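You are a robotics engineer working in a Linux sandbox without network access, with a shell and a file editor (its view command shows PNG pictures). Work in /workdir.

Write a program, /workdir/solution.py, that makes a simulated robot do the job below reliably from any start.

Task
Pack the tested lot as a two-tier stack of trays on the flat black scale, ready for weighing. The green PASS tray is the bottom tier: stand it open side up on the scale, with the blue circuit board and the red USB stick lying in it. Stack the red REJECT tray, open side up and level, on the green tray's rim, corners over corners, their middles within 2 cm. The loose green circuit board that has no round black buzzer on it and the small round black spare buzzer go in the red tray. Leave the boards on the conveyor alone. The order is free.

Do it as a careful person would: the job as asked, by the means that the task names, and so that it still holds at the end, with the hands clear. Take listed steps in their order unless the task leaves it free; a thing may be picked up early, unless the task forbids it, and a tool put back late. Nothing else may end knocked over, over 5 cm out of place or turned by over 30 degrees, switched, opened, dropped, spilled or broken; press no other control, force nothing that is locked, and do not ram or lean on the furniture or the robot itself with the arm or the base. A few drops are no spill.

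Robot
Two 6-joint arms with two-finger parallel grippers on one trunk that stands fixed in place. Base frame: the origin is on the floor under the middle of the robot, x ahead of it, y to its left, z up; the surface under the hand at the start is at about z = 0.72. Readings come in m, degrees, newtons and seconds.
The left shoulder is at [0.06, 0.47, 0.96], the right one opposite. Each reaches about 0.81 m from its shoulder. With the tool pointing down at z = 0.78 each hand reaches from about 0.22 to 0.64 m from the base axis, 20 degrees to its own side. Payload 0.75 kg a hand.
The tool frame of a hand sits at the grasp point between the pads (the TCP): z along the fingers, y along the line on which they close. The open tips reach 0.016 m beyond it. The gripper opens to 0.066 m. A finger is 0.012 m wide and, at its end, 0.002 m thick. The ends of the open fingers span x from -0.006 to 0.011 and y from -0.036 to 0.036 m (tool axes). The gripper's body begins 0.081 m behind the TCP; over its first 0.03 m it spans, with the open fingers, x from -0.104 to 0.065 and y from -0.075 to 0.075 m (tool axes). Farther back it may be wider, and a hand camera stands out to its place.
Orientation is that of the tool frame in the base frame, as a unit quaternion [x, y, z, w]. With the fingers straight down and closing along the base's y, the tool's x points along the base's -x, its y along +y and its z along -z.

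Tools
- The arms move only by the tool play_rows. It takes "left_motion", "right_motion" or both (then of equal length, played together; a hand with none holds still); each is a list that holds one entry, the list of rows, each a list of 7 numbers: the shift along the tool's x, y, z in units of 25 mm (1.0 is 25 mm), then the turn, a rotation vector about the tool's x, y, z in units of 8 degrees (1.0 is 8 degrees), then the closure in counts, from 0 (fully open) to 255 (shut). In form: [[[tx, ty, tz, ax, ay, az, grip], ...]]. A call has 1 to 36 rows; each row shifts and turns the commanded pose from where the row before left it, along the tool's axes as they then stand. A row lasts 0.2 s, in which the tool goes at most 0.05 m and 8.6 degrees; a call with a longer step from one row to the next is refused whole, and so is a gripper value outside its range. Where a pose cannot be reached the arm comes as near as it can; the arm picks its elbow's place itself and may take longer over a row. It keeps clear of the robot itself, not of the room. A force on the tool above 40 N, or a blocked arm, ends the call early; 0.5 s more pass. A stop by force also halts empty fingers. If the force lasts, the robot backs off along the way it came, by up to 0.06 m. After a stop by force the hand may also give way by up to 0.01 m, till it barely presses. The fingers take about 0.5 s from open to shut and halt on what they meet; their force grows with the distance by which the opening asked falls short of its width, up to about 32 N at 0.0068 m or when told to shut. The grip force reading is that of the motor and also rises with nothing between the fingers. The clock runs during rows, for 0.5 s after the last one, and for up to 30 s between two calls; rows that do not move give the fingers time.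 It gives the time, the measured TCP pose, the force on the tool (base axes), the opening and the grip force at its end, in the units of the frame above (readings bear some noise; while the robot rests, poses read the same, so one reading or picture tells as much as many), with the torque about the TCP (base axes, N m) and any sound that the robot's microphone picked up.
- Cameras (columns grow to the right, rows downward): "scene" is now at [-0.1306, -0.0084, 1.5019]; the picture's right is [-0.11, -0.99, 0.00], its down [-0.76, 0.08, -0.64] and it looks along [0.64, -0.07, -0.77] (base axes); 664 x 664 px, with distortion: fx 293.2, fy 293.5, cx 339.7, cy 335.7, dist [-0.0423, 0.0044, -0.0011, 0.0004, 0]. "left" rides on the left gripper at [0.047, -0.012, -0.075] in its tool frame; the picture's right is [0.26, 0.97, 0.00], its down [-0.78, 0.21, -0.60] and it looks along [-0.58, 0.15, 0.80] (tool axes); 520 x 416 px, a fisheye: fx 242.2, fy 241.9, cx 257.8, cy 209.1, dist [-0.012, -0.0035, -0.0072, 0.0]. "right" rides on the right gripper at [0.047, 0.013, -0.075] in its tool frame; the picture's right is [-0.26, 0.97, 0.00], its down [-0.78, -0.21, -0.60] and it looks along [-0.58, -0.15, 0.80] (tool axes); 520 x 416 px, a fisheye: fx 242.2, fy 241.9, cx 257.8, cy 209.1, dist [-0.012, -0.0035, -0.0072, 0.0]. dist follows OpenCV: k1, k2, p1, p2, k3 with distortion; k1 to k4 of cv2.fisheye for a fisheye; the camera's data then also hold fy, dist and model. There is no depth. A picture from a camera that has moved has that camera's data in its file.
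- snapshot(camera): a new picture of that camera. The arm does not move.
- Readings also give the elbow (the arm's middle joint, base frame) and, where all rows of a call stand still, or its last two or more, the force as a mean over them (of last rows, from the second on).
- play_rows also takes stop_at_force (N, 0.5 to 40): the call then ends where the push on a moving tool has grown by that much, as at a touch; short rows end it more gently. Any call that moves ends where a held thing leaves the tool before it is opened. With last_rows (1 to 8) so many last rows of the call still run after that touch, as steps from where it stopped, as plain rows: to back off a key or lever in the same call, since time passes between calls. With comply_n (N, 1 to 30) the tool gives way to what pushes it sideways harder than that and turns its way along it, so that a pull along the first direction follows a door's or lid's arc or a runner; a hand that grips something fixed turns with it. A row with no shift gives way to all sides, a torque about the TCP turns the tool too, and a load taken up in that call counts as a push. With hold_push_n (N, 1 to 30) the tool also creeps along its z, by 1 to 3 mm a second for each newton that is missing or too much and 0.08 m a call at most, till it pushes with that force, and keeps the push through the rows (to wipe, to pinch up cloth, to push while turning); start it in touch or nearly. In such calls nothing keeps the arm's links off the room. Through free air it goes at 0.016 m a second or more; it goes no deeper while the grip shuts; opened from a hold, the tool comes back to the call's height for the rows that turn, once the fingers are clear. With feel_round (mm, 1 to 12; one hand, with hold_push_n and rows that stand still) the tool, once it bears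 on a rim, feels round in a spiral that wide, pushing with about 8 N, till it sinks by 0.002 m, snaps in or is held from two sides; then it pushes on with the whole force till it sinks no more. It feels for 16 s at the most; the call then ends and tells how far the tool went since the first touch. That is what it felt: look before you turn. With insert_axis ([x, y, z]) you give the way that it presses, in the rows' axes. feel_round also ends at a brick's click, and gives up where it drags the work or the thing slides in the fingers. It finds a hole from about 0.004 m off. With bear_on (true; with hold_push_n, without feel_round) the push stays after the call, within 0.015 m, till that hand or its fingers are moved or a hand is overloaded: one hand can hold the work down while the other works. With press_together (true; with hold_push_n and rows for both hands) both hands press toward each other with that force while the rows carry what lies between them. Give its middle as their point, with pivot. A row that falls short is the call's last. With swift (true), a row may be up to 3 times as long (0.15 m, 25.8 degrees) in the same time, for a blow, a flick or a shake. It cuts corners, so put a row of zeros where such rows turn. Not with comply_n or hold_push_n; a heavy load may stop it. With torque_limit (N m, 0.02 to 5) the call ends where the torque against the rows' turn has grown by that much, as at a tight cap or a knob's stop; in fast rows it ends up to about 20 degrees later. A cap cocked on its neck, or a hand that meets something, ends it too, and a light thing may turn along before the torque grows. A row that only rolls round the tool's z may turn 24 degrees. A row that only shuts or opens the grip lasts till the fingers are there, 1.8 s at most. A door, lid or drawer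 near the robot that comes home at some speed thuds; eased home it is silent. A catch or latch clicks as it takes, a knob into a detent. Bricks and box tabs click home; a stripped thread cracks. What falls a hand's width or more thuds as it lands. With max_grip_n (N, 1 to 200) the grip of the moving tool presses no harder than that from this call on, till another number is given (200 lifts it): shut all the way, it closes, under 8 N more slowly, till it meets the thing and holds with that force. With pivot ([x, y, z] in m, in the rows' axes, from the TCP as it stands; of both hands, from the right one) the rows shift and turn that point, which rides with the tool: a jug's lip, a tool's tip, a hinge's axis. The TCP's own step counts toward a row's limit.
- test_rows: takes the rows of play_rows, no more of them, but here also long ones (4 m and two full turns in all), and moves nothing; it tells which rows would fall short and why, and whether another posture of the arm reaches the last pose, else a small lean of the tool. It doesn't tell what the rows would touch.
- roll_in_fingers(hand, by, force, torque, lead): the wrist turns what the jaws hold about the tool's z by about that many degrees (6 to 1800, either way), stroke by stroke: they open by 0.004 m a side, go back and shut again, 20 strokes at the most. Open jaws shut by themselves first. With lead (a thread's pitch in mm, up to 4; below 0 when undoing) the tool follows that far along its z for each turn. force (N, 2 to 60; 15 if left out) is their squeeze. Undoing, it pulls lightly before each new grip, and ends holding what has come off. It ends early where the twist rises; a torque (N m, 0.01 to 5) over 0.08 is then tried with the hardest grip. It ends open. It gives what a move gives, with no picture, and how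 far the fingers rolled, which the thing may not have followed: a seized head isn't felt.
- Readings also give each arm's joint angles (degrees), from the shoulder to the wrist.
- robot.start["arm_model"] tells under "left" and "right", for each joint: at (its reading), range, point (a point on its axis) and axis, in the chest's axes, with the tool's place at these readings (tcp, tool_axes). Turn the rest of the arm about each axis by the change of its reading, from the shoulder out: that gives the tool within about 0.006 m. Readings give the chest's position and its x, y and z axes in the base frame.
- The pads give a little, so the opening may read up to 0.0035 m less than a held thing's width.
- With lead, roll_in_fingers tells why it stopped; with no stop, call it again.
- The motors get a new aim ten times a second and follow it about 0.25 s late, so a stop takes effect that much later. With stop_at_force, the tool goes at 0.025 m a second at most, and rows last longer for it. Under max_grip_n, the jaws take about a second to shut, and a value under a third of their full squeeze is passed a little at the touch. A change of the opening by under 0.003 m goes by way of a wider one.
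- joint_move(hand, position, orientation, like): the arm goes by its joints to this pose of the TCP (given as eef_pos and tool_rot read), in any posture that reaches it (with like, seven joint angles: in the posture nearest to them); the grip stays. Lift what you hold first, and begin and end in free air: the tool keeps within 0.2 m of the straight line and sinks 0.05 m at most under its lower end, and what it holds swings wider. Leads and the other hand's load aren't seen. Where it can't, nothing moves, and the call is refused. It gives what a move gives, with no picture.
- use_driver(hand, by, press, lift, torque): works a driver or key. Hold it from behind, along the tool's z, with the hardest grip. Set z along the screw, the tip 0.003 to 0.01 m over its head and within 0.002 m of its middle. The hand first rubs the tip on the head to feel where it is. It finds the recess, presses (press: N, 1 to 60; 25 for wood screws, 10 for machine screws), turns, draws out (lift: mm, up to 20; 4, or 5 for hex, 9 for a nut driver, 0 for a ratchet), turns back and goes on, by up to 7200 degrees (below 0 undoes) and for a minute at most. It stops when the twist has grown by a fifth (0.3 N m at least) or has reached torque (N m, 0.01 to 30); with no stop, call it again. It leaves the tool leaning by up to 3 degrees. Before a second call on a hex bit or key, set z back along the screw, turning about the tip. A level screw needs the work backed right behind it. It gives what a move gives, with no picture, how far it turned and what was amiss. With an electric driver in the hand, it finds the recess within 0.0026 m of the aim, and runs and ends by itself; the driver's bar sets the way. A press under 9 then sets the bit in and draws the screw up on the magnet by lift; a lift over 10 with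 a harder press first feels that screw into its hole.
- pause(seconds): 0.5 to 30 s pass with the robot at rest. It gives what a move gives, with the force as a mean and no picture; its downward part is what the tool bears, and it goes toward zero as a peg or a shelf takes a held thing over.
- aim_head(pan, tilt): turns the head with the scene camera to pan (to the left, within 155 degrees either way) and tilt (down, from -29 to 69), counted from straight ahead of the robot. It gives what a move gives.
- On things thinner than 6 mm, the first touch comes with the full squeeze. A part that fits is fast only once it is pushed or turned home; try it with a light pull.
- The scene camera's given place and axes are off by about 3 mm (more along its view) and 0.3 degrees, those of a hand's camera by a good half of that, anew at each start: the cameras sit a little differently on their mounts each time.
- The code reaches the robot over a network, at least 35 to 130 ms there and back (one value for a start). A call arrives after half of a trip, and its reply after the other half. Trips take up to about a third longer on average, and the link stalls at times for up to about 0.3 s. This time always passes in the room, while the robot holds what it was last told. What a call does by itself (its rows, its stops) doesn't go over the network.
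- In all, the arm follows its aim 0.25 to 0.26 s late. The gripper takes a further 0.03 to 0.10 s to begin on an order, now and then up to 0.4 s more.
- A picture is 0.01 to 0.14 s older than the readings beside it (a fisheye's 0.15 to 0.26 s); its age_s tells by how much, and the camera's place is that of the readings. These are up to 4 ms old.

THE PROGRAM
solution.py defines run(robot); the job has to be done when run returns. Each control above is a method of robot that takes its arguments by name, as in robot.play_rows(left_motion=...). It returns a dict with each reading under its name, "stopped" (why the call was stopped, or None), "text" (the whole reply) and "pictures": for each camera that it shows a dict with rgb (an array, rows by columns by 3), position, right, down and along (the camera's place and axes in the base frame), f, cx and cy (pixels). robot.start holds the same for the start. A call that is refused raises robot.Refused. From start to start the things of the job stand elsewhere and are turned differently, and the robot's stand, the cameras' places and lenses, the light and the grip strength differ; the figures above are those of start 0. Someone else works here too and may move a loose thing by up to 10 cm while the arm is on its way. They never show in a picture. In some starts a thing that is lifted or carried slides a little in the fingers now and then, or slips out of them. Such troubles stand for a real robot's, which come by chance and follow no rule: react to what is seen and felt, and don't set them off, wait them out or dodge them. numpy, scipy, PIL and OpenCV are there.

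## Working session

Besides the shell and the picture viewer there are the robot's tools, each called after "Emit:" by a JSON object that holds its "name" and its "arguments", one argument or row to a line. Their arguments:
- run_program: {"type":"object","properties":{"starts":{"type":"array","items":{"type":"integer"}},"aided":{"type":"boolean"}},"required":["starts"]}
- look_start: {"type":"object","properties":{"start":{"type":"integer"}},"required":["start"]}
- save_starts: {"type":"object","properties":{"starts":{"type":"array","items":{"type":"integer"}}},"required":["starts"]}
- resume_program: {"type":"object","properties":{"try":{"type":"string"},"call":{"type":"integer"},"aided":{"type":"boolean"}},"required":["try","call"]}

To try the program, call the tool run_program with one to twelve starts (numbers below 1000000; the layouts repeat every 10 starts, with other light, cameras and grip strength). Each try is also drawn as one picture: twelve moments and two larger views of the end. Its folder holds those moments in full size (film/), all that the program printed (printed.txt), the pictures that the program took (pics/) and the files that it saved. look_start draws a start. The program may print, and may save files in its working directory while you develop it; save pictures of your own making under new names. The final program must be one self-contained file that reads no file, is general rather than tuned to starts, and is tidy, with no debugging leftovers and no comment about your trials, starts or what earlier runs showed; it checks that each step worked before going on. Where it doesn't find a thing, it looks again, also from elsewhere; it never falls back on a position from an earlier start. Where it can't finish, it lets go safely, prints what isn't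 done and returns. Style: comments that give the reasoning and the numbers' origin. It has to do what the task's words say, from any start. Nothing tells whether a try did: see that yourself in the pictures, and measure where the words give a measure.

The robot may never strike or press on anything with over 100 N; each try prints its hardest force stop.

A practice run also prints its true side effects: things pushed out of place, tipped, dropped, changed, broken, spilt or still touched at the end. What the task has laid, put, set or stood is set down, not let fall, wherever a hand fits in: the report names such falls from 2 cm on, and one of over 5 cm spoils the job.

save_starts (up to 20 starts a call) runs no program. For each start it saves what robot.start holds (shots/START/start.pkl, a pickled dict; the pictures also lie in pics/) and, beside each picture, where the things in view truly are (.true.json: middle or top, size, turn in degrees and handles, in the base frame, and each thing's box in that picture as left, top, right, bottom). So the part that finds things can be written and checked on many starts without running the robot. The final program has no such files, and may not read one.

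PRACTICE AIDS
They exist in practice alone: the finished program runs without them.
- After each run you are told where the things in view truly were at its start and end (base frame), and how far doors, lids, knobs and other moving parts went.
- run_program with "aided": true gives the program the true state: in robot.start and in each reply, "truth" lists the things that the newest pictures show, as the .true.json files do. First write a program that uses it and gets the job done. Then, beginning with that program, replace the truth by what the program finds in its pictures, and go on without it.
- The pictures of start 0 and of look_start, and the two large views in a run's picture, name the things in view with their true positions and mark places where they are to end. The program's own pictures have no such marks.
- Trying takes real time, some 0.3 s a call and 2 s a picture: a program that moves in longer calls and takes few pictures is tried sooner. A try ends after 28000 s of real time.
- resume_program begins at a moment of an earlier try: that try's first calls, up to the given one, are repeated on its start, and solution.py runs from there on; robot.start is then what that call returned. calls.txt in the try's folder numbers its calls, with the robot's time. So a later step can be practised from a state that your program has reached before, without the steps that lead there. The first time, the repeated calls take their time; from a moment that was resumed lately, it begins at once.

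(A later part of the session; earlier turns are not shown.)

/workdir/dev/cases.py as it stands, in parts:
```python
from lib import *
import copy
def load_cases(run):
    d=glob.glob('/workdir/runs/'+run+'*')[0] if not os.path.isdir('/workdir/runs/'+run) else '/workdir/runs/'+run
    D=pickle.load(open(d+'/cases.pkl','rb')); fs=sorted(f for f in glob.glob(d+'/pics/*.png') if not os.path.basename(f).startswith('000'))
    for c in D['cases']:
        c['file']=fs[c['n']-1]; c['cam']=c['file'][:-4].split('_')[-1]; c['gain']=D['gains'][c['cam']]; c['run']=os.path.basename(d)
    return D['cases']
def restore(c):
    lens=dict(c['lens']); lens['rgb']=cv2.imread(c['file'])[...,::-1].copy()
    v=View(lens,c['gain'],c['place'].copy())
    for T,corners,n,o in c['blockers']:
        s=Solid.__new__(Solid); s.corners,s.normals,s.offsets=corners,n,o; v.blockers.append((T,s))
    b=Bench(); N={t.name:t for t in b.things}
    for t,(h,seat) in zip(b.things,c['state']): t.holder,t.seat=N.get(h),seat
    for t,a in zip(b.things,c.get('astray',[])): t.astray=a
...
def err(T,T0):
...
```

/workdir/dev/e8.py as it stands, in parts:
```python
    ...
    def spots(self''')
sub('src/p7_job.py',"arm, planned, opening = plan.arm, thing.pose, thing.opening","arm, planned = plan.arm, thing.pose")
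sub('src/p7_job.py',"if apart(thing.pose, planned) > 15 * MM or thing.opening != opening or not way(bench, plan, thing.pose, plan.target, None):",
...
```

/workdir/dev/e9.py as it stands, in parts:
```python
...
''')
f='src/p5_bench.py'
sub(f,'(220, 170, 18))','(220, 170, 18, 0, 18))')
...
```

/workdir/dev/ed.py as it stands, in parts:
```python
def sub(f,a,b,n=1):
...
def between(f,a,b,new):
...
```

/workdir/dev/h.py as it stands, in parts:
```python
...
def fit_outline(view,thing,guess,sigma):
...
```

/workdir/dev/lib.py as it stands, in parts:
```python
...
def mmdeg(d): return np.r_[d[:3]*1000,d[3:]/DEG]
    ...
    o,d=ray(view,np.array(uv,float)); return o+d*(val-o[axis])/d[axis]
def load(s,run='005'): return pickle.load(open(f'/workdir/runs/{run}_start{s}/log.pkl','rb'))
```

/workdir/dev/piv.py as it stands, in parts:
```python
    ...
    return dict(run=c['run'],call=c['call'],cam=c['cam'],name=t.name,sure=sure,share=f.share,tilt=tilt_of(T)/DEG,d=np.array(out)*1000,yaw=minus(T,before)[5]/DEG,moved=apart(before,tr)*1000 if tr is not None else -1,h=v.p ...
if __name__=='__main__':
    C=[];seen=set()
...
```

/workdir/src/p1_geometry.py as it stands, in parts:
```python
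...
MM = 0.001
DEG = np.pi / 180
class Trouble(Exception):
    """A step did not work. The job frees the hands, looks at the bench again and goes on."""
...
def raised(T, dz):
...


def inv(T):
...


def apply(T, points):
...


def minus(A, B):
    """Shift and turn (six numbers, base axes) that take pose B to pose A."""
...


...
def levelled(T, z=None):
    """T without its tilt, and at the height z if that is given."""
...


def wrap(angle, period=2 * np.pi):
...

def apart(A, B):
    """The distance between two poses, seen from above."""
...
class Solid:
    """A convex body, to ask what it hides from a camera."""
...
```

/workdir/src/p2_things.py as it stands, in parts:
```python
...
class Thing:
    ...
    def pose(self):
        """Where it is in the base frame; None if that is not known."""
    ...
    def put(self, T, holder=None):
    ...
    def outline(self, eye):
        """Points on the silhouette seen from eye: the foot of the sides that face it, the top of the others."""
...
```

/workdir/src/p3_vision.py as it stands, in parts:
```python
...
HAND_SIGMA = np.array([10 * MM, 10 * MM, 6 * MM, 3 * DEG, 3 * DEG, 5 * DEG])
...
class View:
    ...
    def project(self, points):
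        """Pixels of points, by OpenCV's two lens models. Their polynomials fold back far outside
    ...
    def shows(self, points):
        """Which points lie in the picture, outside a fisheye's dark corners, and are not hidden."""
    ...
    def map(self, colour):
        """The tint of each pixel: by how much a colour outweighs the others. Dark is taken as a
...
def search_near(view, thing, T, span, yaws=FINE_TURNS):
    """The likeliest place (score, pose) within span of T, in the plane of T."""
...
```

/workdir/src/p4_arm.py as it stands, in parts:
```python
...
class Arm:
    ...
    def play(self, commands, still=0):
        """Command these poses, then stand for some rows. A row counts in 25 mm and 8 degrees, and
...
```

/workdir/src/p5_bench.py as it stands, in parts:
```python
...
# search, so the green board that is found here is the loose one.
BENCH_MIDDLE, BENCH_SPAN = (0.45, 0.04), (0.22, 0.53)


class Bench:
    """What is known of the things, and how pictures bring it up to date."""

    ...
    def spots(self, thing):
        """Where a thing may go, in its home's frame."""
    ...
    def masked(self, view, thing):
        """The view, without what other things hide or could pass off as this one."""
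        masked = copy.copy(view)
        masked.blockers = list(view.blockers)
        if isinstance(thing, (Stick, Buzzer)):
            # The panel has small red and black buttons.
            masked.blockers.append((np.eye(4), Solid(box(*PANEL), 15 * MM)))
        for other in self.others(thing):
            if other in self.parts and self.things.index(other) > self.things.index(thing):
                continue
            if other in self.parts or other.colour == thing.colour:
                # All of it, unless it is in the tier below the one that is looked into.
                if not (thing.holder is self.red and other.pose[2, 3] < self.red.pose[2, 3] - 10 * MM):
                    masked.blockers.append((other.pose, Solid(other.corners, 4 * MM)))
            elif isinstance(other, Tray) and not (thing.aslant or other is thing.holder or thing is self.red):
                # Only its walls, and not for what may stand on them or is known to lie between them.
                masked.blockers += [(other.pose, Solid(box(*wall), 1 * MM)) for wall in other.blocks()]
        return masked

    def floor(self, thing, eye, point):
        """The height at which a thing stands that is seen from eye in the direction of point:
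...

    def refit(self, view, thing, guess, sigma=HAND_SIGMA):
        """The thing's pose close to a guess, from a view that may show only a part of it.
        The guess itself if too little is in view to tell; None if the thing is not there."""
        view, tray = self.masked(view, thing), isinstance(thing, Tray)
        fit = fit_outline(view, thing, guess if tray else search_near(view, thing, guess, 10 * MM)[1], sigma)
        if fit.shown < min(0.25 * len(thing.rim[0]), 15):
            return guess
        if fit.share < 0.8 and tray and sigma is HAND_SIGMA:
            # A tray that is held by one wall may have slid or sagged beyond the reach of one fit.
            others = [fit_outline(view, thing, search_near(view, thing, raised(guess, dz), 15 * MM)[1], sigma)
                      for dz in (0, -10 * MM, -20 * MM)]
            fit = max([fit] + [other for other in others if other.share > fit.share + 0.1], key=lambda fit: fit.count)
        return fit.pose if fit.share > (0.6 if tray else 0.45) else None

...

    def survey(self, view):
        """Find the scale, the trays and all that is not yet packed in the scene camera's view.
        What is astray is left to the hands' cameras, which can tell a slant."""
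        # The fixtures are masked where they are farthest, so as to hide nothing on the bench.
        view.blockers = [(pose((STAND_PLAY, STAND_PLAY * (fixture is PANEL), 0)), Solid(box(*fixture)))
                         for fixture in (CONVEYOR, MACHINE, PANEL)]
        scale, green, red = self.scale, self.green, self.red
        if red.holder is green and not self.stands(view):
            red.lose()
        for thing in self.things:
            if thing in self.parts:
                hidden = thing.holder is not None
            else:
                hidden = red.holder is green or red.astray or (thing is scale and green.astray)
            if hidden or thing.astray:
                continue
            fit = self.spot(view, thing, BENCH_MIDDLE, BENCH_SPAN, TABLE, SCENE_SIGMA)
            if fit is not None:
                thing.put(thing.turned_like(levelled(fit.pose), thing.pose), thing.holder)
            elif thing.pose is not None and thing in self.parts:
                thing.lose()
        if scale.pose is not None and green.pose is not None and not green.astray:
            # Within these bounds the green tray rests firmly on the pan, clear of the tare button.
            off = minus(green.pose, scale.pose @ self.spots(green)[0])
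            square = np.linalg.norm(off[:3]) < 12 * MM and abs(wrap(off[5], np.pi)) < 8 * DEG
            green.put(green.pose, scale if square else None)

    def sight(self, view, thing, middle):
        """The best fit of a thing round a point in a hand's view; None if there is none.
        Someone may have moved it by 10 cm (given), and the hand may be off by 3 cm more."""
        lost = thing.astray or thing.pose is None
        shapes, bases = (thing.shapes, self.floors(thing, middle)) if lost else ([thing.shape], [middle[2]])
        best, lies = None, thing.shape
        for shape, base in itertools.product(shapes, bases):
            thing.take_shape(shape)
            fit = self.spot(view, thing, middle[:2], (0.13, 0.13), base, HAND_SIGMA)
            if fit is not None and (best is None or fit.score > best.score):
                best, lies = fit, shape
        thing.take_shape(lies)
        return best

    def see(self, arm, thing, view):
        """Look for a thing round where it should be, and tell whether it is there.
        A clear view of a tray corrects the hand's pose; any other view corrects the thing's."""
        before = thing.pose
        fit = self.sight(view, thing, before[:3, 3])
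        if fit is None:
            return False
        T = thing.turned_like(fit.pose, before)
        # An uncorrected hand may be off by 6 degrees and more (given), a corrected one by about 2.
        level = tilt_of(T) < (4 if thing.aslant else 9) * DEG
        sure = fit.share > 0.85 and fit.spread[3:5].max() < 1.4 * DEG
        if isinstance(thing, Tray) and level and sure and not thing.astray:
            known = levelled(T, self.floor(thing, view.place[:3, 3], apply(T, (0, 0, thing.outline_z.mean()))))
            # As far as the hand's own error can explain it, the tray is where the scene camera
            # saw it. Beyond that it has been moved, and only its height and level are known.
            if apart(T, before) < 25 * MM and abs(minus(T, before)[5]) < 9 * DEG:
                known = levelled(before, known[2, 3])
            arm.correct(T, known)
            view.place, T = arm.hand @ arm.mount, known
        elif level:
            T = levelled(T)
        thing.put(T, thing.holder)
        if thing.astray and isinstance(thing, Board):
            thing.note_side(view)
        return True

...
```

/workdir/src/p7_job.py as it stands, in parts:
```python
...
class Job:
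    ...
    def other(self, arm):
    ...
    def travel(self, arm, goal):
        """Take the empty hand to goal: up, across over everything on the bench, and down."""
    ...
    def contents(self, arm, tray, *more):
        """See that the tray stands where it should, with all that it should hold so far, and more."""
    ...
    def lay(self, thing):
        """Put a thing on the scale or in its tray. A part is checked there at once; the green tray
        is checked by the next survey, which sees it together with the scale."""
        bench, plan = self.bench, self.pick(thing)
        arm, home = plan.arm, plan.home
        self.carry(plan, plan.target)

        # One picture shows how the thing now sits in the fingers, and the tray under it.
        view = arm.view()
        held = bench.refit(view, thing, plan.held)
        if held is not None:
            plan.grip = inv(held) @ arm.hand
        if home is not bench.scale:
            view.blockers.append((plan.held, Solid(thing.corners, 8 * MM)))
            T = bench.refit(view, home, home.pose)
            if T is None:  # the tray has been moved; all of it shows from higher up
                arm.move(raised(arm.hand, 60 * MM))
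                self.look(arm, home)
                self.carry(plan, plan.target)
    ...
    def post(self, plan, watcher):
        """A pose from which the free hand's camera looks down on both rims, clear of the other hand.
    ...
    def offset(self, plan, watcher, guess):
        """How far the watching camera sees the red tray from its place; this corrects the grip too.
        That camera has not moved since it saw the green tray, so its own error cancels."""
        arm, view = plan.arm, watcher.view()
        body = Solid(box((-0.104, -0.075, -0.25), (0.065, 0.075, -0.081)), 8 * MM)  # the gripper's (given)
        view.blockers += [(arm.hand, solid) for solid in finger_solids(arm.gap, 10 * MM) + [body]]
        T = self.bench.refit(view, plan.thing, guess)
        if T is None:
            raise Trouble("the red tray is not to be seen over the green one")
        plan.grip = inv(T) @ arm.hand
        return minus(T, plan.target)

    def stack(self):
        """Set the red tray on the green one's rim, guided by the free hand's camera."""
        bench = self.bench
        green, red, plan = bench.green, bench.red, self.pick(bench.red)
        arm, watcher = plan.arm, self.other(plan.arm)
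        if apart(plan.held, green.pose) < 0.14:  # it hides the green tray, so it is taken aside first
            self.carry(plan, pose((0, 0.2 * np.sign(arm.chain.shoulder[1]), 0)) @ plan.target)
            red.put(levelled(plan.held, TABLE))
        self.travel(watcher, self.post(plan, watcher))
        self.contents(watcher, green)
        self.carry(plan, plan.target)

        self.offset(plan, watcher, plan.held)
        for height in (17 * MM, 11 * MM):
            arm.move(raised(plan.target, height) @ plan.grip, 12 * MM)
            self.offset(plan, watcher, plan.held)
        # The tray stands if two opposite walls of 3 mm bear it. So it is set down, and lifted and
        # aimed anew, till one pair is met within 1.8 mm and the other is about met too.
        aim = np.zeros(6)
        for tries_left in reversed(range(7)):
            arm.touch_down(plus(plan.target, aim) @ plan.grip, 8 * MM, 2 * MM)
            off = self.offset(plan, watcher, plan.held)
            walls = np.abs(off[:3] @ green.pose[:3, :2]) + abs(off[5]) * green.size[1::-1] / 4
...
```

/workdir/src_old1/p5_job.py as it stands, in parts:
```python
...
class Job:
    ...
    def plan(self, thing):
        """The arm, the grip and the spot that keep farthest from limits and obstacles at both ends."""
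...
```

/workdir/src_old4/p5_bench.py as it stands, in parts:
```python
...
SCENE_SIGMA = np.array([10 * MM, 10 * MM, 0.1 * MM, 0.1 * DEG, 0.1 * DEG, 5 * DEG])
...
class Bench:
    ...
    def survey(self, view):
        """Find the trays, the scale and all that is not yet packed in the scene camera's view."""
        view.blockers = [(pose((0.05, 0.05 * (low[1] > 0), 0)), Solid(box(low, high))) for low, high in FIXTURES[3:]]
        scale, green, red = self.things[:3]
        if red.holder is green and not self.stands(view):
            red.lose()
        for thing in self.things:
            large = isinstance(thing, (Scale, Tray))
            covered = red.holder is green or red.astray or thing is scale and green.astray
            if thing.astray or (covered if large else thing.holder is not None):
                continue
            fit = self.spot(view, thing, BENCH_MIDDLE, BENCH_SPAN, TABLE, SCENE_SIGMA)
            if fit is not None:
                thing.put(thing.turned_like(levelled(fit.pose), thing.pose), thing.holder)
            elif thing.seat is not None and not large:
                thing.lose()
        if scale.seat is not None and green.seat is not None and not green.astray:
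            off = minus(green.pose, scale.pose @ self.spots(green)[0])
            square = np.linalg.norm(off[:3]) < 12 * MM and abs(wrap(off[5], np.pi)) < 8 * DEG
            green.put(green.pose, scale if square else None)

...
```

```bash
cd /workdir && sed -n 1,56p runs/020_start1236/log.txt | cut -c1-200 | grep -v refit | sed -n 8,28p; echo; grep -n "stands\|TROUBLE\|END\|STACKED" runs/020_start1238/log.txt | cut -c1-200; grep -h "^\[7[0-9]\]\|^\[8[0-9]\]" runs/016_start73/log.txt | cut -c1-200
```

```text
[43] see right red tray True  0.97 1.00 [0.5 0.6] err [ 1.8  5.7  0.  -1.8  0. ] shift [1.4 1.8 2.8] [-3.   0.8 -3.1]
[43] see right buzzer True  0.84 1.00 [2.7 2.6] err [  0.7   3.   -4.8 -18.8   0. ]
[43] LAID buzzer red tray seat [-51.8 -27.5   3.  -30.    0. ] true [ 50.  27.   4. -13.] tilt 0
[46] survey scale[4 7 0 0] green tray[11  9  0 -1] red tray[ 7  6  0 -3] blue board[ 2  9  0 -1] green board[2 8 0 0] USB stick[0 8 0 1]
[46] PLAN green tray left lean -0 [-1.  58.5 29. ] spot [12.  0.]
[49] see left green tray True  0.90 1.00 [0.9 0.7] err [11.2  9.3  0.  -0.9  0. ] shift [13.   6.5  3.1] [-2.6  0.4 -0.6]
[53] TRUE MOVE pass tray [30.  4.  0.] tilt 0
[57] see left green tray True  0.91 1.00 [0.7 0.5] err [12.1  9.5  0.  -0.9  0. ] shift [13.5  6.1  2.7] [-2.4  0.6 -0.6]
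[57] PLAN green tray left lean -0 [-1.  58.5 29. ] spot [12.  0.]
[61] see left green tray True  0.93 1.00 [0.5 0.7] err [12.1  9.5  0.  -0.9  0. ] shift [13.3  6.   3. ] [-2.5  0.5 -0.7]
[69] picked green tray gap 2.2
[80] touch left over 0.8 hand-goal [ 0.8 -2.   1.  -0.3 -0.4 -0. ] deficits [-3.  -1.3  0.3  0.4  2.2  4.3]
[82] LAID green tray None seat  true [  2.   0.  34. -90.] tilt 1
[85] survey scale[8 8 0 1] green tray*[ 9  8  0 -1] red tray[ 7  5  0 -3] blue board[ 2  9  0 -2] green board[ 2  8  0 -1] USB stick[0 8 0 2]
[85] PLAN USB stick right lean 7 [ 1.   0.  16.9] spot [-44.   0.]
[87] see right green tray True  0.92 1.00 [0.5 0.6] err [ 8.8  7.8 -0.  -0.6  0. ] shift [10.   5.4  0. ] [-3.   0.6 -1.8]
[90] see right USB stick True  0.74 1.00 [2.7 2.6] err [ 6.5  3.5 -2.7 -0.8  0. ]
[100] touch right over 5.6 hand-goal [ 1.8  0.2  5.8  0.2 -0.3 -0.1] deficits [-0.3  0.  -0.4  0.9  2.   4.4]
[101] picked USB stick gap 17.0
[114] touch right over -1.1 hand-goal [ 1.8  3.3 -0.8  1.  -0.2  0.4] deficits [-2.2 -1.   0.7  1.2  1.9  1.5  3.8  6.6]
[119] see right green tray True  0.99 1.00 [0.5 0.8] err [ 7.1  5.9 -0.  -0.1  0. ] shift [7.6 3.7 0.3] [-2.7  0.4 -1.6]

70:[186] STACKED [ 1.1  0.2 35.   0.2  0. ] true [ 1.  0. 35.  0.] tilt 0
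72:[188] stands True [0]
89:[223] stands True [0]
91:[223] END cpu 65 t 430.2 | buzzer [ 47.5 -27.2   4.   -4. ] tilt 0 | green tray [ 8. -3. 18. 89.] tilt 0 | USB stick [-41.9  -5.7   4.  -90. ] tilt 0 | blue board [18.9  5.3  4.  -1. ] tilt 0 | red
[76] touch left over -0.9 hand-goal [ 4.1 -5.7  3.2 -1.4 -0.8  0. ] deficits [-3.  -2.1  2.4  0.3  3.   2.7  5.3  7.6]
[78] LAID green tray None seat  true [22. 21. 36. 87.] tilt 1
[81] survey scale[ 1  6  0 -1] green tray[ 5  4  0 -1] red tray[ 0  5  0 -1] blue board[-1  6  0 -1] green board[ 1  5  0 -1] USB stick[-4 -1  0  0]
[81] PLAN green tray left cost 0.4 lean -0 [78.5 -1.  29. ] spot [12.  0.]
[83] see left green tray True  0.95 1.00 [0.5 0.8] err [ 4.5  3.9 -0.  -1.   0. ] shift [ 6.8  7.4 -3.1] [ 3.7 -1.7 -4.7]
[87]   refit green tray 1.00 48 [-0.1  0.2 -1.4 -0.1  0.1  0.8] err [ 4.4  4.1 -1.4 -0.3  0.1]
```

```bash
cd /workdir && sed -n 44,72p runs/020_start1238/log.txt | cut -c1-200; ls runs/019_start1238/pics/*.png | xargs -n1 basename | sed 's/.png//' | tr '\n' ' '; cat runs/019_start1238/printed.txt
```

```text
[135]   refit green tray 1.00 37 [-16.7  -5.1 -19.3  -0.3   0.2  -1.3] err [ -8.4  -2.1 -19.3  -1.7   0.4]
[146] touch left over -1.7 hand-goal [ 1.6 -1.4 -1.9 -0.3 -0.5 -0.3] deficits [2.7 1.6 3.6 1.1 3.2 0.3 1.4 3.8]
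[151] see left green tray True  0.93 1.00 [1.6 0.6] err [ 8.9  3.2  0.1 -0.4  0. ] shift [-0.1 -5.8  5. ] [-3.6  0.  -3.4]
[151] see left blue board True  0.48 0.85 [1.9 1.8] err [ 9.6  3.1  0.7 -0.3  0. ]
[151] see left USB stick True  0.98 1.00 [3.  2.8] err [15.8  2.8  0.7 -0.4  0. ]
[151] LAID blue board green tray seat [18.8  4.8  3.  -0.9  0. ] true [18.9  5.3  4.  -1. ] tilt 0
[153] survey scale[ 4  3  0 -1] green tray*[9 3 0 0] red tray[3 5 0 0] green board[ 9  0  0 -1]
[153] PLAN red tray right lean -0 [78.5 -1.  29. ] spot [0. 0.]
[156] see right red tray True  0.89 1.00 [0.5 0.7] err [ 3.1  4.9  0.  -0.4  0. ] shift [ 5.8  2.8 -2.9] [-3.2 -1.1 -0.6]
[156] see right buzzer True  0.84 1.00 [2.6 2.4] err [ 2.1  4.7 -2.8  3.6  0. ]
[160]   refit red tray 1.00 76 [-0.6 -6.   2.2 -1.6  0.1 -0.7] err [ 2.5 -1.1  2.2 -1.1  1.6]
[164] picked red tray gap 2.0
[166] see left green tray True  0.89 1.00 [0.7 1. ] err [8.7 3.1 0.  0.1 0. ] shift [6.4 0.5 4.5] [-3.8 -2.2 -1.3]
[166] see left blue board True  0.68 0.93 [1.5 2.3] err [9.2 2.8 2.7 0.2 0. ]
[166] see left USB stick True  0.97 1.00 [3.  2.8] err [15.4  2.7  1.4  0.2  0. ]
[169]   refit red tray 1.00 68 [ 0.5  3.5 -9.1 -0.1 -0.1 -0.1] err [9.1 2.6 3.  0.  0.4]
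[169]    stack off [ 3.5  3.5 14.  -0.2 -0.3 -0. ] true [ 3.  4. 11.  0.  0.] 3
[171]   refit red tray 1.00 67 [-0.2  0.1 -0.6  0.5 -0.1 -0.1] err [ 8.6  2.8  1.3 -0.   0.3]
[171]    stack off [-1.1  0.7 15.3  0.3 -0.  -0.1] true [-1.  1. 14.  0.  0.] 2
[173]   refit red tray 1.00 68 [-0.2 -0.1  0.2 -0.1  0.   0.1] err [8.8 2.3 1.8 0.1 0.2]
[173]    stack off [ 1.1  0.3 12.8  0.2 -0.   0. ] true [ 1.  1. 11.  0.  0.] 2
[180] touch right over 0.3 hand-goal [-0.1  0.6  0.3  0.2 -0.   0. ] deficits [-0.1 -1.3 -1.1 -0.2  0.8  2.4]
[181]   refit red tray 1.00 69 [-0.5  0.2 -0.1 -0.3  0.   0.2] err [8.1 3.  0.5 0.2 0.1]
[181]    stack off [-0.6  0.9  0.5 -0.1  0.   0.2] true [0. 1. 0. 0. 0.] 1
[186]   refit red tray 1.00 94 [-0.2  1.1 -1.1 -0.1  0.2  0.2] err [ 8.4  3.2 -1.1  0.2  0.2]
[186]    stack off [-0.2  1.1 -1.1 -0.1  0.2  0.2] true [0. 1. 0. 0. 0.] 0
[186] STACKED [ 1.1  0.2 35.   0.2  0. ] true [ 1.  0. 35.  0.] tilt 0
[188]   refit red tray 1.00 108 [-1.6 -0.2  0.  -0.   0.  -0.1] err [6.8 3.  0.  0.1 0. ]
[188] stands True [0]
000_left 000_right 000_scene 007_scene 011_right 016_right 018_right 036_right 057_right 061_scene 065_left 070_left 077_left 094_scene 097_right 100_right 102_right 118_right 134_right 137_scene 140_left 145_left 147_left 160_left 178_left 180_scene 183_right 188_right 194_left 198_left 200_left 202_left 241_scene 243_right 246_right 251_right 257_right 271_scene 273_right 277_right 282_right 289_left 292_left 294_left 296_left 303_left 310_left 314_left 317_scene 320_right 325_right 328_right 335_left 337_left 340_left 342_left 349_left 354_left 356_scene 359_right 364_right 367_right 377_scene 379_right 382_left 386_left 393_right 395_right 397_right 399_right 406_right 412_right 414_scene 417_right 421_right 426_right 433_left 435_left 437_left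 439_left 447_left 453_left 455_scene Trying again, as the right hand met nothing where it should.
Trying again, as a move was stopped in row 10 (right hand): the held thing left the tool; the commanded pose is now the measured one.
Not done: putting the red tray on the green tray.
Not done: putting the green board in the red tray.
```

```bash
cd /workdir/dev && cat > t2.py <<'E'
from cases import *
C=[c for c in load_cases('020_start1238') if c['kind']=='refit' and c['call']==135 and c['thing']=='green tray']
c=C[0]; b,v,t=restore(c); g=c['args'][0]; m=b.masked(v,t)
f=fit_outline(m,t,g,HAND_SIGMA); print('first',f.share,f.count,f.shown,mmdeg(minus(f.pose,g)))
P=[f.pose]
for span in (15,30):
  for dz in (20,10,0,-10,-20):
    s,n=search_near(m,t,raised(g,dz*MM),span*MM); f=fit_outline(m,t,n,HAND_SIGMA)
    print(span,dz,'%.2f'%s,mmdeg(minus(n,g)),'%.2f'%f.share,f.count,f.shown,mmdeg(minus(f.pose,g)))
    if span==15 and dz in(0,-20): P.append(f.pose)
ims=[]
for T in P:
    im=cv2.resize(v.lens['rgb'][...,::-1].copy(),None,fx=1.0,fy=1.0)
    p,_=t.outline(apply(inv(T),v.place[:3,3])); p=apply(T,p); ok=m.shows(p)
    for a,o in zip(v.project(p),ok): cv2.circle(im,tuple(np.round(a).astype(int)),1,(0,255,255) if o else (255,0,255),-1)
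    ims.append(im)
cv2.imwrite('/workdir/v/a.png',np.hstack(ims))
E
python3 t2.py
```

```text
first 0.7714285714285715 27 35 [-1.4 -2.5  0.3 -0.2  0.  -1.3]
15 20 0.22 [ 0.2  9.  20.   0.   0.   0. ] 0.70 28 40 [-3.   0.9 20.8 -0.1  0.  -1.3]
15 10 0.24 [-2.9  3.1 10.   0.   0.   0. ] 0.94 31 33 [-6.5 -0.6 10.6 -0.1 -0.1 -1.3]
15 0 0.26 [-5.9  3.2  0.   0.   0.   0. ] 1.00 35 35 [-10.   -2.1   0.8  -0.5   0.1  -1.3]
15 -10 0.32 [-12.    0.3 -10.    0.    0.    0. ] 1.00 36 36 [-13.4  -3.6  -9.6  -0.4   0.1  -1.2]
15 -20 0.34 [-14.9   3.4 -20.    0.    0.    0. ] 1.00 37 37 [-16.7  -5.1 -19.3  -0.3   0.2  -1.3]
30 20 0.22 [ 0.2  9.  20.   0.   0.   0. ] 0.70 28 40 [-3.   0.9 20.8 -0.1  0.  -1.3]
30 10 0.24 [-2.9  3.1 10.   0.   0.   0. ] 0.94 31 33 [-6.5 -0.6 10.6 -0.1 -0.1 -1.3]
30 0 0.26 [-5.9  3.2  0.   0.   0.   0. ] 1.00 35 35 [-10.   -2.1   0.8  -0.5   0.1  -1.3]
30 -10 0.32 [-12.    0.3 -10.    0.    0.    0. ] 1.00 36 36 [-13.4  -3.6  -9.6  -0.4   0.1  -1.2]
30 -20 0.34 [-14.9   3.4 -20.    0.    0.    0. ] 1.00 37 37 [-16.7  -5.1 -19.3  -0.3   0.2  -1.3]
```

View /workdir/v/a.png

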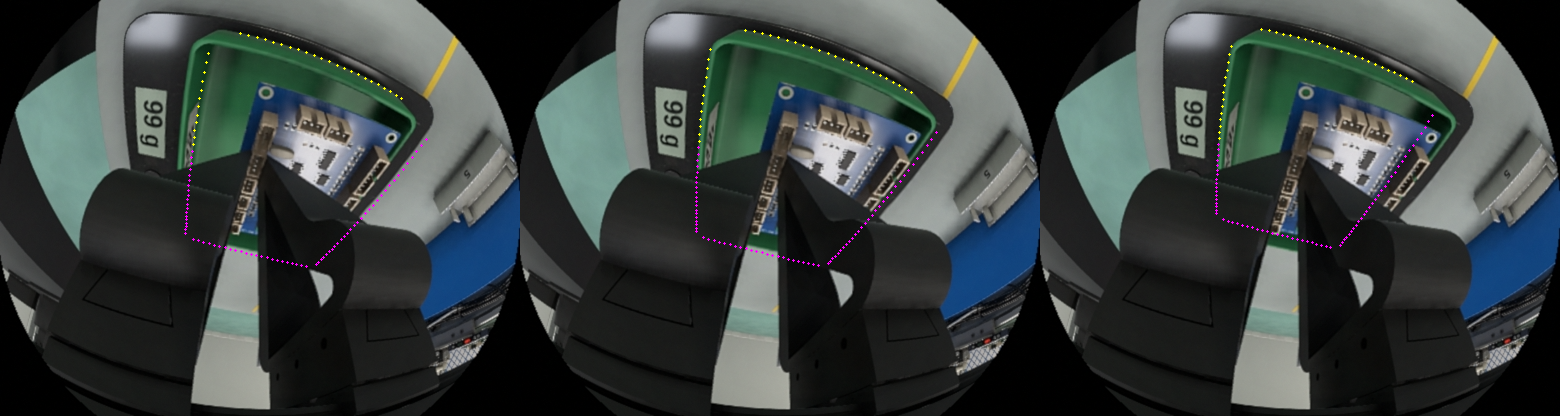

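```bash
cd /workdir && cp -r src src_old5 && cd dev && cat ed.py && cat > e1.py <<'E'
from ed import *
B='src/p5_bench.py'; J='src/p7_job.py'
between(B,'    def refit(self','    def survey(self','''    def refit(self, view, thing, guess, sigma=HAND_SIGMA, play=0.0):
        """The thing's pose close to a guess, from a view that may show only a part of it. A held
        tray may be higher or lower by play. The guess itself if too little is in view to tell;
        None if the thing is not there."""
        view, tray = self.masked(view, thing), isinstance(thing, Tray)
        fit = fit_outline(view, thing, guess if tray else search_near(view, thing, guess, 10 * MM)[1], sigma)
        if fit.shown < min(0.25 * len(thing.rim[0]), 15):
            return guess
        # Two walls of a tray fit at any height and make up to 0.8 of what shows, so only a fit of
        # nearly all of it is surely right. Short of that it is sought as far as a hand may be off.
        if tray and fit.share < 0.9:
            starts = [raised(guess, dz) for dz in np.arange(-play, play + MM, 10 * MM)]
            fits = [fit_outline(view, thing, search_near(view, thing, T, HAND_ERROR)[1], sigma) for T in starts]
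            fit = max([fit] + fits, key=lambda fit: fit.count * fit.share ** 2)
        return fit.pose if fit.share > ((0.82 if play else 0.6) if tray else 0.45) else None

    def stands(self, view):
        """Whether the scene camera shows the stack where a hand left it; its place is noted anew.
        Only a strip of the green tray shows; 16 mm leaves that some error within the task's 20 mm."""
        green, red = self.green, self.red
        T = self.refit(view, red, red.pose, SCENE_SIGMA)
        if T is None or apart(T, red.pose) > HAND_ERROR:
            return False
        view, below = copy.copy(view), levelled(T @ inv(red.seat), green.pose[2, 3])
        view.blockers = view.blockers + [(T, Solid(red.corners))]
        if apart(T, search_near(view, green, below, 40 * MM, [0])[1]) > 16 * MM:
            return False
        green.put(below, green.holder)
        return True

''')
sub(B,'''BENCH_MIDDLE, BENCH_SPAN = (0.45, 0.04), (0.22, 0.53)
''','''BENCH_MIDDLE, BENCH_SPAN = (0.45, 0.04), (0.22, 0.53)
# How far a hand's camera and the scene camera may disagree about a place: some millimetres each,
# and up to 6 degrees (given) over the 0.25 m from which a hand looks.
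HAND_ERROR = 30 * MM
''')
sub(B,'''        for thing in self.things:
            if thing in self.parts:
                hidden = thing.holder is not None
            else:
                hidden = red.holder is green or red.astray or (thing is scale and green.astray)
''','''        covered = red.holder is green or red.astray
        for thing in self.things:
            if thing in self.parts:
                hidden = thing.holder is not None
            else:
                hidden = covered or (thing is scale and green.astray)
''')
sub(B,'''        if scale.pose is not None and green.pose is not None and not green.astray:
            # Within these bounds the green tray rests firmly on the pan, clear of the tare button.
            off = minus(green.pose, scale.pose @ self.spots(green)[0])
            square = np.linalg.norm(off[:3]) < 12 * MM and abs(wrap(off[5], np.pi)) < 8 * DEG
            green.put(green.pose, scale if square else None)
''','''        if scale.pose is None or green.pose is None or green.astray or (covered and green.holder is scale):
            return
        # Within these bounds the green tray rests firmly on the pan, clear of the tare button.
        off = minus(green.pose, scale.pose @ self.spots(green)[0])
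        square = np.linalg.norm(off[:3]) < 12 * MM and abs(wrap(off[5], np.pi)) < 8 * DEG
        green.put(green.pose, scale if square else None)
''')
sub(B,'''        Someone may have moved it by 10 cm (given), and the hand may be off by 3 cm more."""''','''        Someone may have moved it by 10 cm (given), and the hand's error comes on top of that."""''')
sub(B,'''            known = levelled(T, self.floor(thing, view.place[:3, 3], apply(T, (0, 0, thing.outline_z.mean()))))
            # As far as the hand's own error can explain it, the tray is where the scene camera
            # saw it. Beyond that it has been moved, and only its height and level are known.
            if apart(T, before) < 25 * MM and abs(minus(T, before)[5]) < 9 * DEG:
                known = levelled(before, known[2, 3])
''','''            # The tray is level, so the tilt that shows is the camera's and is taken out about the camera.
            eye = view.place[:3, 3]
            known = pose(eye, levelled(T)[:3, :3] @ T[:3, :3].T) @ pose(-eye) @ T
            known = levelled(known, self.floor(thing, eye, apply(T, (0, 0, thing.outline_z.mean()))))
            # As far as the hand's own error can explain the rest, the tray is where the scene
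            # camera saw it. Beyond that it has been moved, and only its height and level are known.
            if apart(known, before) < 0.8 * HAND_ERROR and abs(minus(known, before)[5]) < 9 * DEG:
                known = levelled(before, known[2, 3])
''')
sub(J,'''        held = bench.refit(view, thing, plan.held)
''','''        held = bench.refit(view, thing, plan.held, play=20 * MM)
''')
sub(J,'''        T = self.bench.refit(view, plan.thing, guess)
''','''        T = self.bench.refit(view, plan.thing, guess, play=HAND_ERROR)
''')
sub(J,'''        self.travel(watcher, self.post(plan, watcher))
        self.contents(watcher, green)
''','''        self.travel(watcher, self.post(plan, watcher))
        surveyed = green.pose
        self.contents(watcher, green)
        if apart(green.pose, surveyed) > HAND_ERROR:
            green.put(green.pose)
            raise Trouble("the green tray has been moved on the scale")
''')
E
python3 e1.py && cat > reg5.py <<'E'
from cases import *
from multiprocessing import Pool
_fo=fit_outline; LOG=[]
def fit_outline(*a):
    f=_fo(*a); LOG.append(f); return f
import lib; lib.fit_outline=fit_outline
def one(c):
    b,v,t=restore(c); g=c['args'][0]; scene=c['cam']=='scene'
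    held=c['ctx'] in ('offset','held')
    LOG.clear(); T=b.refit(v,t,g,SCENE_SIGMA if scene else HAND_SIGMA,play={'offset':HAND_ERROR,'held':0.02}.get(c['ctx'],0))
    f=next((f for f in LOG if f.pose is T),None) if T is not None else max(LOG,key=lambda f:f.count*f.share**2)
    return dict(run=c['run'],call=c['call'],ctx=c['ctx'],name=t.name,n=len(LOG),first=LOG[0].share,share=f.share if f else -1,count=f.count if f else 0,ok=T is not None,d=None if f is None or f.pose is None else mmdeg(minus(f.pose,g)),e=err(T,c['truth'][t.name]))
if __name__=='__main__':
    C=[]
    for g in sys.argv[1:]:
      for d in sorted(glob.glob('/workdir/runs/'+g+'*')):
        if not os.path.exists(d+'/cases.pkl'): continue
        for c in load_cases(os.path.basename(d)):
            if c['kind']=='refit' and 'tray' in c['thing']:
                g0=c['args'][0]; b,v,t=None,None,None
                i=['scale','green tray','red tray'].index(c['thing'])
                nb=len(c['blockers'])
                if c['cam']=='scene': c['ctx']='scene'
                elif nb>=9: c['ctx']='offset'
                elif nb==5: c['ctx']='home'
                else:
                    h,seat=c['state'][i]
                    c['ctx']='held' if h is None and apart(seat,g0)>1e-6 or abs(seat[2,3]-g0[2,3])>1e-6 and h is None else 'last'
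                C.append(c)
    with Pool(2) as p: R=p.map(one,C,4)
    for ctx in ('scene','offset','home','held','last'):
        S=[r for r in R if r['ctx']==ctx]
        print(ctx,len(S),'share pct',(np.percentile([r['share'] for r in S if r['share']>=0],[0,2,10,50])*100).round(),'too little',sum(r['share']<0 for r in S))
        for r in S:
            if r['n']>1 or not r['ok']: print('   ',r['run'],r['call'],r['name'],'first %.2f -> %.2f'%(r['first'],r['share']),r['count'],r['ok'],r['d'],r['e'])
E
time python3 reg5.py 014 015 016 017 018 020
```

```text
def sub(f,a,b,n=1):
    f='/workdir/'+f; s=open(f).read(); assert s.count(a)>=1,(f,a); open(f,'w').write(s.replace(a,b) if n==0 else s.replace(a,b,n))
def between(f,a,b,new):
    f='/workdir/'+f; s=open(f).read(); i=s.index(a); j=s.index(b,i) if b else len(s); open(f,'w').write(s[:i]+new+s[j:])
scene 86 share pct [ 86.  89.  94. 100.] too little 0
    014_start64 402 red tray first 0.89 -> 0.90 97 True [-4.   0.9  0.  -0.   0.  -0.7] [ 4.8 -3.5  0.  -0.1  0. ]
    014_start64 425 red tray first 0.90 -> 0.90 97 True [-4.   0.8  0.  -0.   0.  -0.7] [ 4.8 -3.6  0.  -0.   0. ]
    014_start64 448 red tray first 0.89 -> 0.89 96 True [-4.   0.9  0.  -0.   0.  -0.6] [ 4.9 -3.5  0.   0.   0. ]
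    016_start75 185 red tray first 0.89 -> 0.89 96 True [-2.3 -0.1 -0.  -0.   0.   0.3] [-3.8 -1.2 -0.   1.2  0. ]
    017_start69 347 red tray first 0.86 -> 0.86 93 True [-0.9 -0.1  0.   0.   0.  -0.7] [ 6.4 -0.   0.  -0.9  0. ]
    020_start1236 199 red tray first 0.52 -> 1.00 108 True [ 21.8 -10.6   0.    0.    0.    1.8] [ 7.2  6.2 -0.  -0.1  0. ]
offset 141 share pct [100. 100. 100. 100.] too little 0
    014_start64 226 red tray first 0.66 -> 1.00 76 True [  1.2   0.3 -22.7  -0.5  -0.    2.8] [ 9.4 -4.  -0.9  0.6  0.2]
    014_start64 228 red tray first 0.65 -> 1.00 75 True [  6.3   0.6 -21.2  -0.4  -0.1   0.2] [ 8.9 -3.5 -1.  -0.3  0.2]
    014_start64 230 red tray first 0.64 -> 1.00 76 True [  6.2   0.6 -21.5  -0.8  -0.    0.3] [ 9.  -3.7 -1.3 -0.1  0.8]
    014_start64 237 red tray first 0.62 -> 1.00 74 True [  7.9   0.8 -17.6   0.   -0.4  -0.4] [ 9.7 -3.9  0.2  0.2  2.1]
    014_start64 244 red tray first 0.65 -> 1.00 74 True [  7.8   1.9 -15.    1.4  -0.5  -0.2] [ 9.6 -3.3  2.2  0.2  3. ]
    014_start64 251 red tray first 0.63 -> 1.00 72 True [  5.1   0.2 -16.9   0.3  -0.2   0.4] [ 9.6 -3.5 -0.  -0.   2. ]
    014_start64 258 red tray first 0.63 -> 1.00 72 True [  4.9   0.7 -15.9   0.1  -0.2   0.3] [ 9.1 -3.4  0.3  0.2  2. ]
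    014_start64 265 red tray first 0.66 -> 1.00 72 True [  6.6   0.9 -14.2   0.9  -0.1  -0.8] [ 9.9 -3.6  2.2  0.2  2.4]
    020_start1236 173 red tray first 0.25 -> 1.00 63 True [-23.3  12.5  -2.4  -0.1   0.9   0.9] [-14.5  17.3   0.1  -1.7   1.4]
home 100 share pct [ 58.  68.  97. 100.] too little 4
    014_start60 424 green tray first 0.41 -> 0.68 26 True [ 7.5 12.8  2.2  0.  -0.  -0.4] [ 0.1 -5.9  2.2  0.2  0.1]
    014_start65 188 green tray first 0.69 -> 0.72 28 True [ 2.6  2.5  1.5  0.3 -0.4  1. ] [13.2 -2.2  1.5  1.4  0.5]
    015_start68 70 red tray first 0.24 -> 0.58 7 False [ 28.8  26.9  -1.8  -0.4   0.3 -15. ] None
    016_start74 93 green tray first 0.61 -> 0.61 19 True [ 4.5 -0.7  0.1  0.1 -0.5  1.2] [12.7  6.3  0.1  1.1  0.5]
    016_start78 214 red tray first 0.90 -> 1.00 39 True [-2.3 -7.  -1.7 -0.2  0.2 -1.8] [ 6.3 -5.6 -1.7 -1.8  0.3]
    018_start63 241 green tray first 0.83 -> 0.83 24 True [ 1.7  0.1  0.4 -0.1  0.1  0.6] [4.4 1.4 0.4 0.5 0.2]
    020_start1238 135 green tray first 0.77 -> 1.00 35 True [-10.   -2.1   0.8  -0.5   0.1  -1.3] [-1.6  0.8  0.8 -1.7  0.5]
held 43 share pct [58. 63. 76. 90.] too little 6
    014_start60 115 green tray first 0.79 -> 0.80 24 False [ 0.2 -0.   0.4 -0.3  0.2  0.3] None
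    014_start60 336 green tray first 0.81 -> 0.81 22 False [ 0.8 -1.6  0.4  0.1  0.  -0.2] None
    014_start60 461 green tray first 0.79 -> 0.79 22 False [ 1.  -1.5  0.8 -0.2  0.  -0.1] None
    014_start61 130 green tray first 0.74 -> 0.74 20 False [ 1.3  0.   0.6 -0.2 -0.1 -0.4] None
    014_start61 302 green tray first 0.65 -> 0.65 17 False [ 1.4  0.3  0.3  0.  -0.  -0.3] None
    014_start61 412 green tray first 0.58 -> 0.58 14 False [ 2.1  0.   0.4  0.3 -0.1 -0.4] None
    014_start65 61 green tray first 0.59 -> 0.96 23 True [ -3.7 -12.  -20.7  -0.    0.3  -0. ] [  6.7 -14.5  -0.3  -0.6   0.3]
    015_start60 125 green tray first 0.83 -> 0.83 24 True [ 1.  -0.5  0.8 -0.1 -0.1 -0.1] [-1.8 -6.5 -2.2 -2.6  0.1]
    015_start61 86 green tray first 0.81 -> 0.81 26 False [-1.1  1.6 -0.5 -0.2 -0.  -0.2] None
    015_start69 76 green tray first 0.77 -> 0.77 20 False [-0.5  1.   0.4  0.3 -0.  -0.1] None
    015_start69 178 green tray first 0.84 -> 0.84 21 True [ 0.   0.6 -0.2  0.4  0.2  0.2] [9.1 2.3 0.6 0.9 0.8]
    016_start70 63 green tray first 0.89 -> 0.89 16 True [ 0.4 -2.4 -1.1 -0.4  0.1 -0.4] [ 7.8  5.5 -3.  -1.8  0.9]
    016_start73 65 green tray first 0.81 -> 0.81 22 False [ 0.5  0.6  0.7 -0.4  0.2  0.2] None
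    017_start60 103 green tray first 0.79 -> 0.79 22 False [ 1.1 -0.5  0.7 -0.2  0.1 -0.2] None
    017_start62 116 green tray first 0.87 -> 0.88 28 True [1.3 2.1 1.2 0.3 0.4 0.2] [ 6.1 -4.7  1.7 -0.7  0.5]
    017_start69 76 green tray first 0.42 -> 0.82 37 True [  0.2   1.  -21.6   0.2  -0.   -0. ] [ 8.8  0.8 -0.7  0.9  0.3]
    017_start69 111 green tray first 0.75 -> 0.75 18 False [-0.4  0.1  3.2  0.8 -0.7 -0.1] None
    018_start62 115 green tray first 0.89 -> 1.00 25 True [  0.9   0.7 -15.1  -1.2  -0.1   0.1] [-1.5 -5.4  2.9  2.   1.6]
    018_start62 150 green tray first 0.77 -> 0.77 20 False [ 4.  -0.   0.8  0.4 -0.1  0.1] None
last 120 share pct [ 48.  70.  86. 100.] too little 0
    014_start60 330 green tray first 0.83 -> 0.83 69 True [ 3.3  0.2 -0.4  0.   1.5 -0.7] [ 2.1 -7.1 -0.4 -1.1  1.5]
    014_start60 455 green tray first 0.82 -> 0.82 68 True [ 3.6  0.1 -0.5  0.1  1.7 -0.9] [ 0.1 -7.4 -0.5 -0.9  1.7]
    014_start61 296 green tray first 0.69 -> 0.69 58 True [ 4.5  0.7 -1.  -1.3  1.3  0.4] [ 3.   1.  -1.1 -0.2  1.8]
    014_start61 406 green tray first 0.70 -> 0.70 59 True [ 6.   0.6 -0.9 -1.5  1.3  0.4] [ 3.8  0.7 -1.3  0.3  2. ]
    014_start62 173 green tray first 0.86 -> 0.87 73 True [-0.3  2.7 -0.7  0.9  0.4  0.2] [ 7.5  2.4 -0.7  0.8  0.9]
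    014_start63 105 green tray first 0.83 -> 0.83 67 True [ 7.   6.8 -2.4 -1.7  1.1  0.3] [10.6  7.8 13.3 -0.5 11.7]
    014_start63 112 green tray first 0.85 -> 0.88 70 True [ 7.   6.7 -2.6 -1.7  0.9  0.4] [10.6  7.9 13.3 -0.4 11.8]
    014_start63 119 green tray first 0.64 -> 0.86 69 True [ 7.6  6.8 -2.3 -1.7  0.8  0.5] [11.1  7.9 13.3 -0.3 11.7]
    014_start63 126 green tray first 0.86 -> 0.86 70 True [ 7.   6.7 -2.2 -1.8  0.6  0.6] [10.5  7.8 13.5 -0.2 11.7]
    014_start63 133 green tray first 0.89 -> 0.89 72 True [ 6.9  6.9 -2.4 -1.6  0.8  0.6] [10.3  8.  13.3 -0.2 11.6]
    014_start63 140 green tray first 0.85 -> 0.85 69 True [ 7.1  6.8 -2.8 -2.2  0.5  0.6] [10.8  8.  13.1 -0.4 12.1]
    015_start67 259 red tray first 0.90 -> 0.90 69 True [-0.5 -1.4  0.2  0.  -0.2  0.1] [ 7.5 -6.3  0.2 -0.5  0.2]
    015_start68 356 red tray first 0.55 -> 0.54 29 False [  6.4 -12.8   0.   -0.   -0.1   0.4] None
    015_start69 70 green tray first 0.89 -> 0.89 75 True [ 3.4 -0.1 -0.7 -0.7  0.5  0.4] [11.   1.5 -1.2  0.7  0.8]
    015_start69 162 green tray first 0.48 -> 0.48 26 False [ 0.8 -9.9  1.3 -0.9 -0.2  0.3] None
    016_start73 59 green tray first 0.84 -> 0.84 68 True [-5.1 -0.  -1.9  1.  -0.8  0.4] [-12.2 -15.7  -1.9   5.4   1.3]
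    017_start69 95 green tray first 0.31 -> 0.79 53 True [36.4 -5.2 -5.7  1.   2.4 -0.4] [ 7.   4.4 -0.9 -0.3  2.6]
    017_start69 105 green tray first 0.76 -> 0.76 64 True [ 9.6 -0.6 -3.3  2.3  2.8 -0.8] [ 4.8  6.8 -1.7 -0.   3.6]
    020_start1236 53 green tray first 0.30 -> 0.99 71 True [35.6  2.3  0.5 -1.   0.4 -0.6] [16.8  7.7  0.5 -1.5  1.1]
real	0m22.418s
user	0m41.243s
sys	0m1.916s
```

```bash
cd /workdir/dev && cat > e2.py <<'E'
from ed import *
B='src/p5_bench.py'; J='src/p7_job.py'
between(B,'    def refit(self','    def stands(self','''    def refit(self, view, thing, guess, sigma=HAND_SIGMA, play=0.0, least=0.6):
        """The thing's pose close to a guess, from a view that may show only a part of it. A held
        tray may be higher or lower by play, and the share least of what shows of a tray has to fit.
        The guess itself if too little is in view to tell; None if the thing is not there."""
        view, tray, enough = self.masked(view, thing), isinstance(thing, Tray), min(len(thing.rim[0]) / 4, 15)
        fit = fit_outline(view, thing, guess if tray else search_near(view, thing, guess, 10 * MM)[1], sigma)
        if fit.shown < enough:
            return guess
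        # Two walls of a tray fit at any height and make up to 0.8 of what shows, so only a fit of
        # more than that is surely right. One is sought as far round as a hand may be off.
        if tray and fit.share < 0.9:
            starts = [raised(guess, dz) for dz in np.arange(-play, play + MM, 10 * MM)]
            others = [fit_outline(view, thing, search_near(view, thing, T, HAND_ERROR)[1], sigma) for T in starts]
            fit = max([fit] + [other for other in others if other.share > 0.8 and other.count >= enough],
                      key=lambda fit: fit.count * fit.share ** 2)
        return fit.pose if fit.share > (least if tray else thing.least) else None

''')
sub(J,'guess, play=HAND_ERROR)','guess, play=HAND_ERROR, least=0.85)')
sub(J,'''        That camera has not moved since it saw the green tray, so its own error cancels."""''','''        That camera has not moved since it saw the green tray, so its own error cancels. The height
        matters here, so three walls or more have to fit."""''')
E
python3 e2.py; sed -i 's/play={.offset.:HAND_ERROR,.held.:0.02}.get(c\[.ctx.\],0))/play={"offset":HAND_ERROR,"held":0.02}.get(c["ctx"],0),least=.85 if c["ctx"]=="offset" else .6)/' reg5.py; python3 reg5.py 014 015 016 017 018 020 | grep -v True; python3 reg3.py 014 015 016 017 018 020 | head -1 | tr '|' '\n' | awk '{print $2}' | sort | uniq -c
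```

```text
scene 86 share pct [ 86.  89.  94. 100.] too little 0
offset 141 share pct [100. 100. 100. 100.] too little 0
home 100 share pct [ 58.  68.  97. 100.] too little 4
    014_start60 424 green tray first 0.41 -> 0.68 26 False [ 7.5 12.8  2.2  0.  -0.  -0.4] None
    015_start68 70 red tray first 0.24 -> 0.58 7 False [ 28.8  26.9  -1.8  -0.4   0.3 -15. ] None
held 43 share pct [58. 63. 76. 90.] too little 6
    014_start61 412 green tray first 0.58 -> 0.58 14 False [ 2.1  0.   0.4  0.3 -0.1 -0.4] None
last 120 share pct [ 48.  70.  86. 100.] too little 0
    015_start68 356 red tray first 0.55 -> 0.54 29 False [  6.4 -12.8   0.   -0.   -0.1   0.4] None
    015_start69 162 green tray first 0.48 -> 0.48 26 False [ 0.8 -9.9  1.3 -0.9 -0.2  0.3] None
    017_start69 95 green tray first 0.31 -> 0.79 53 False [36.4 -5.2 -5.7  1.   2.4 -0.4] None
      1 NO
     25 ok
```

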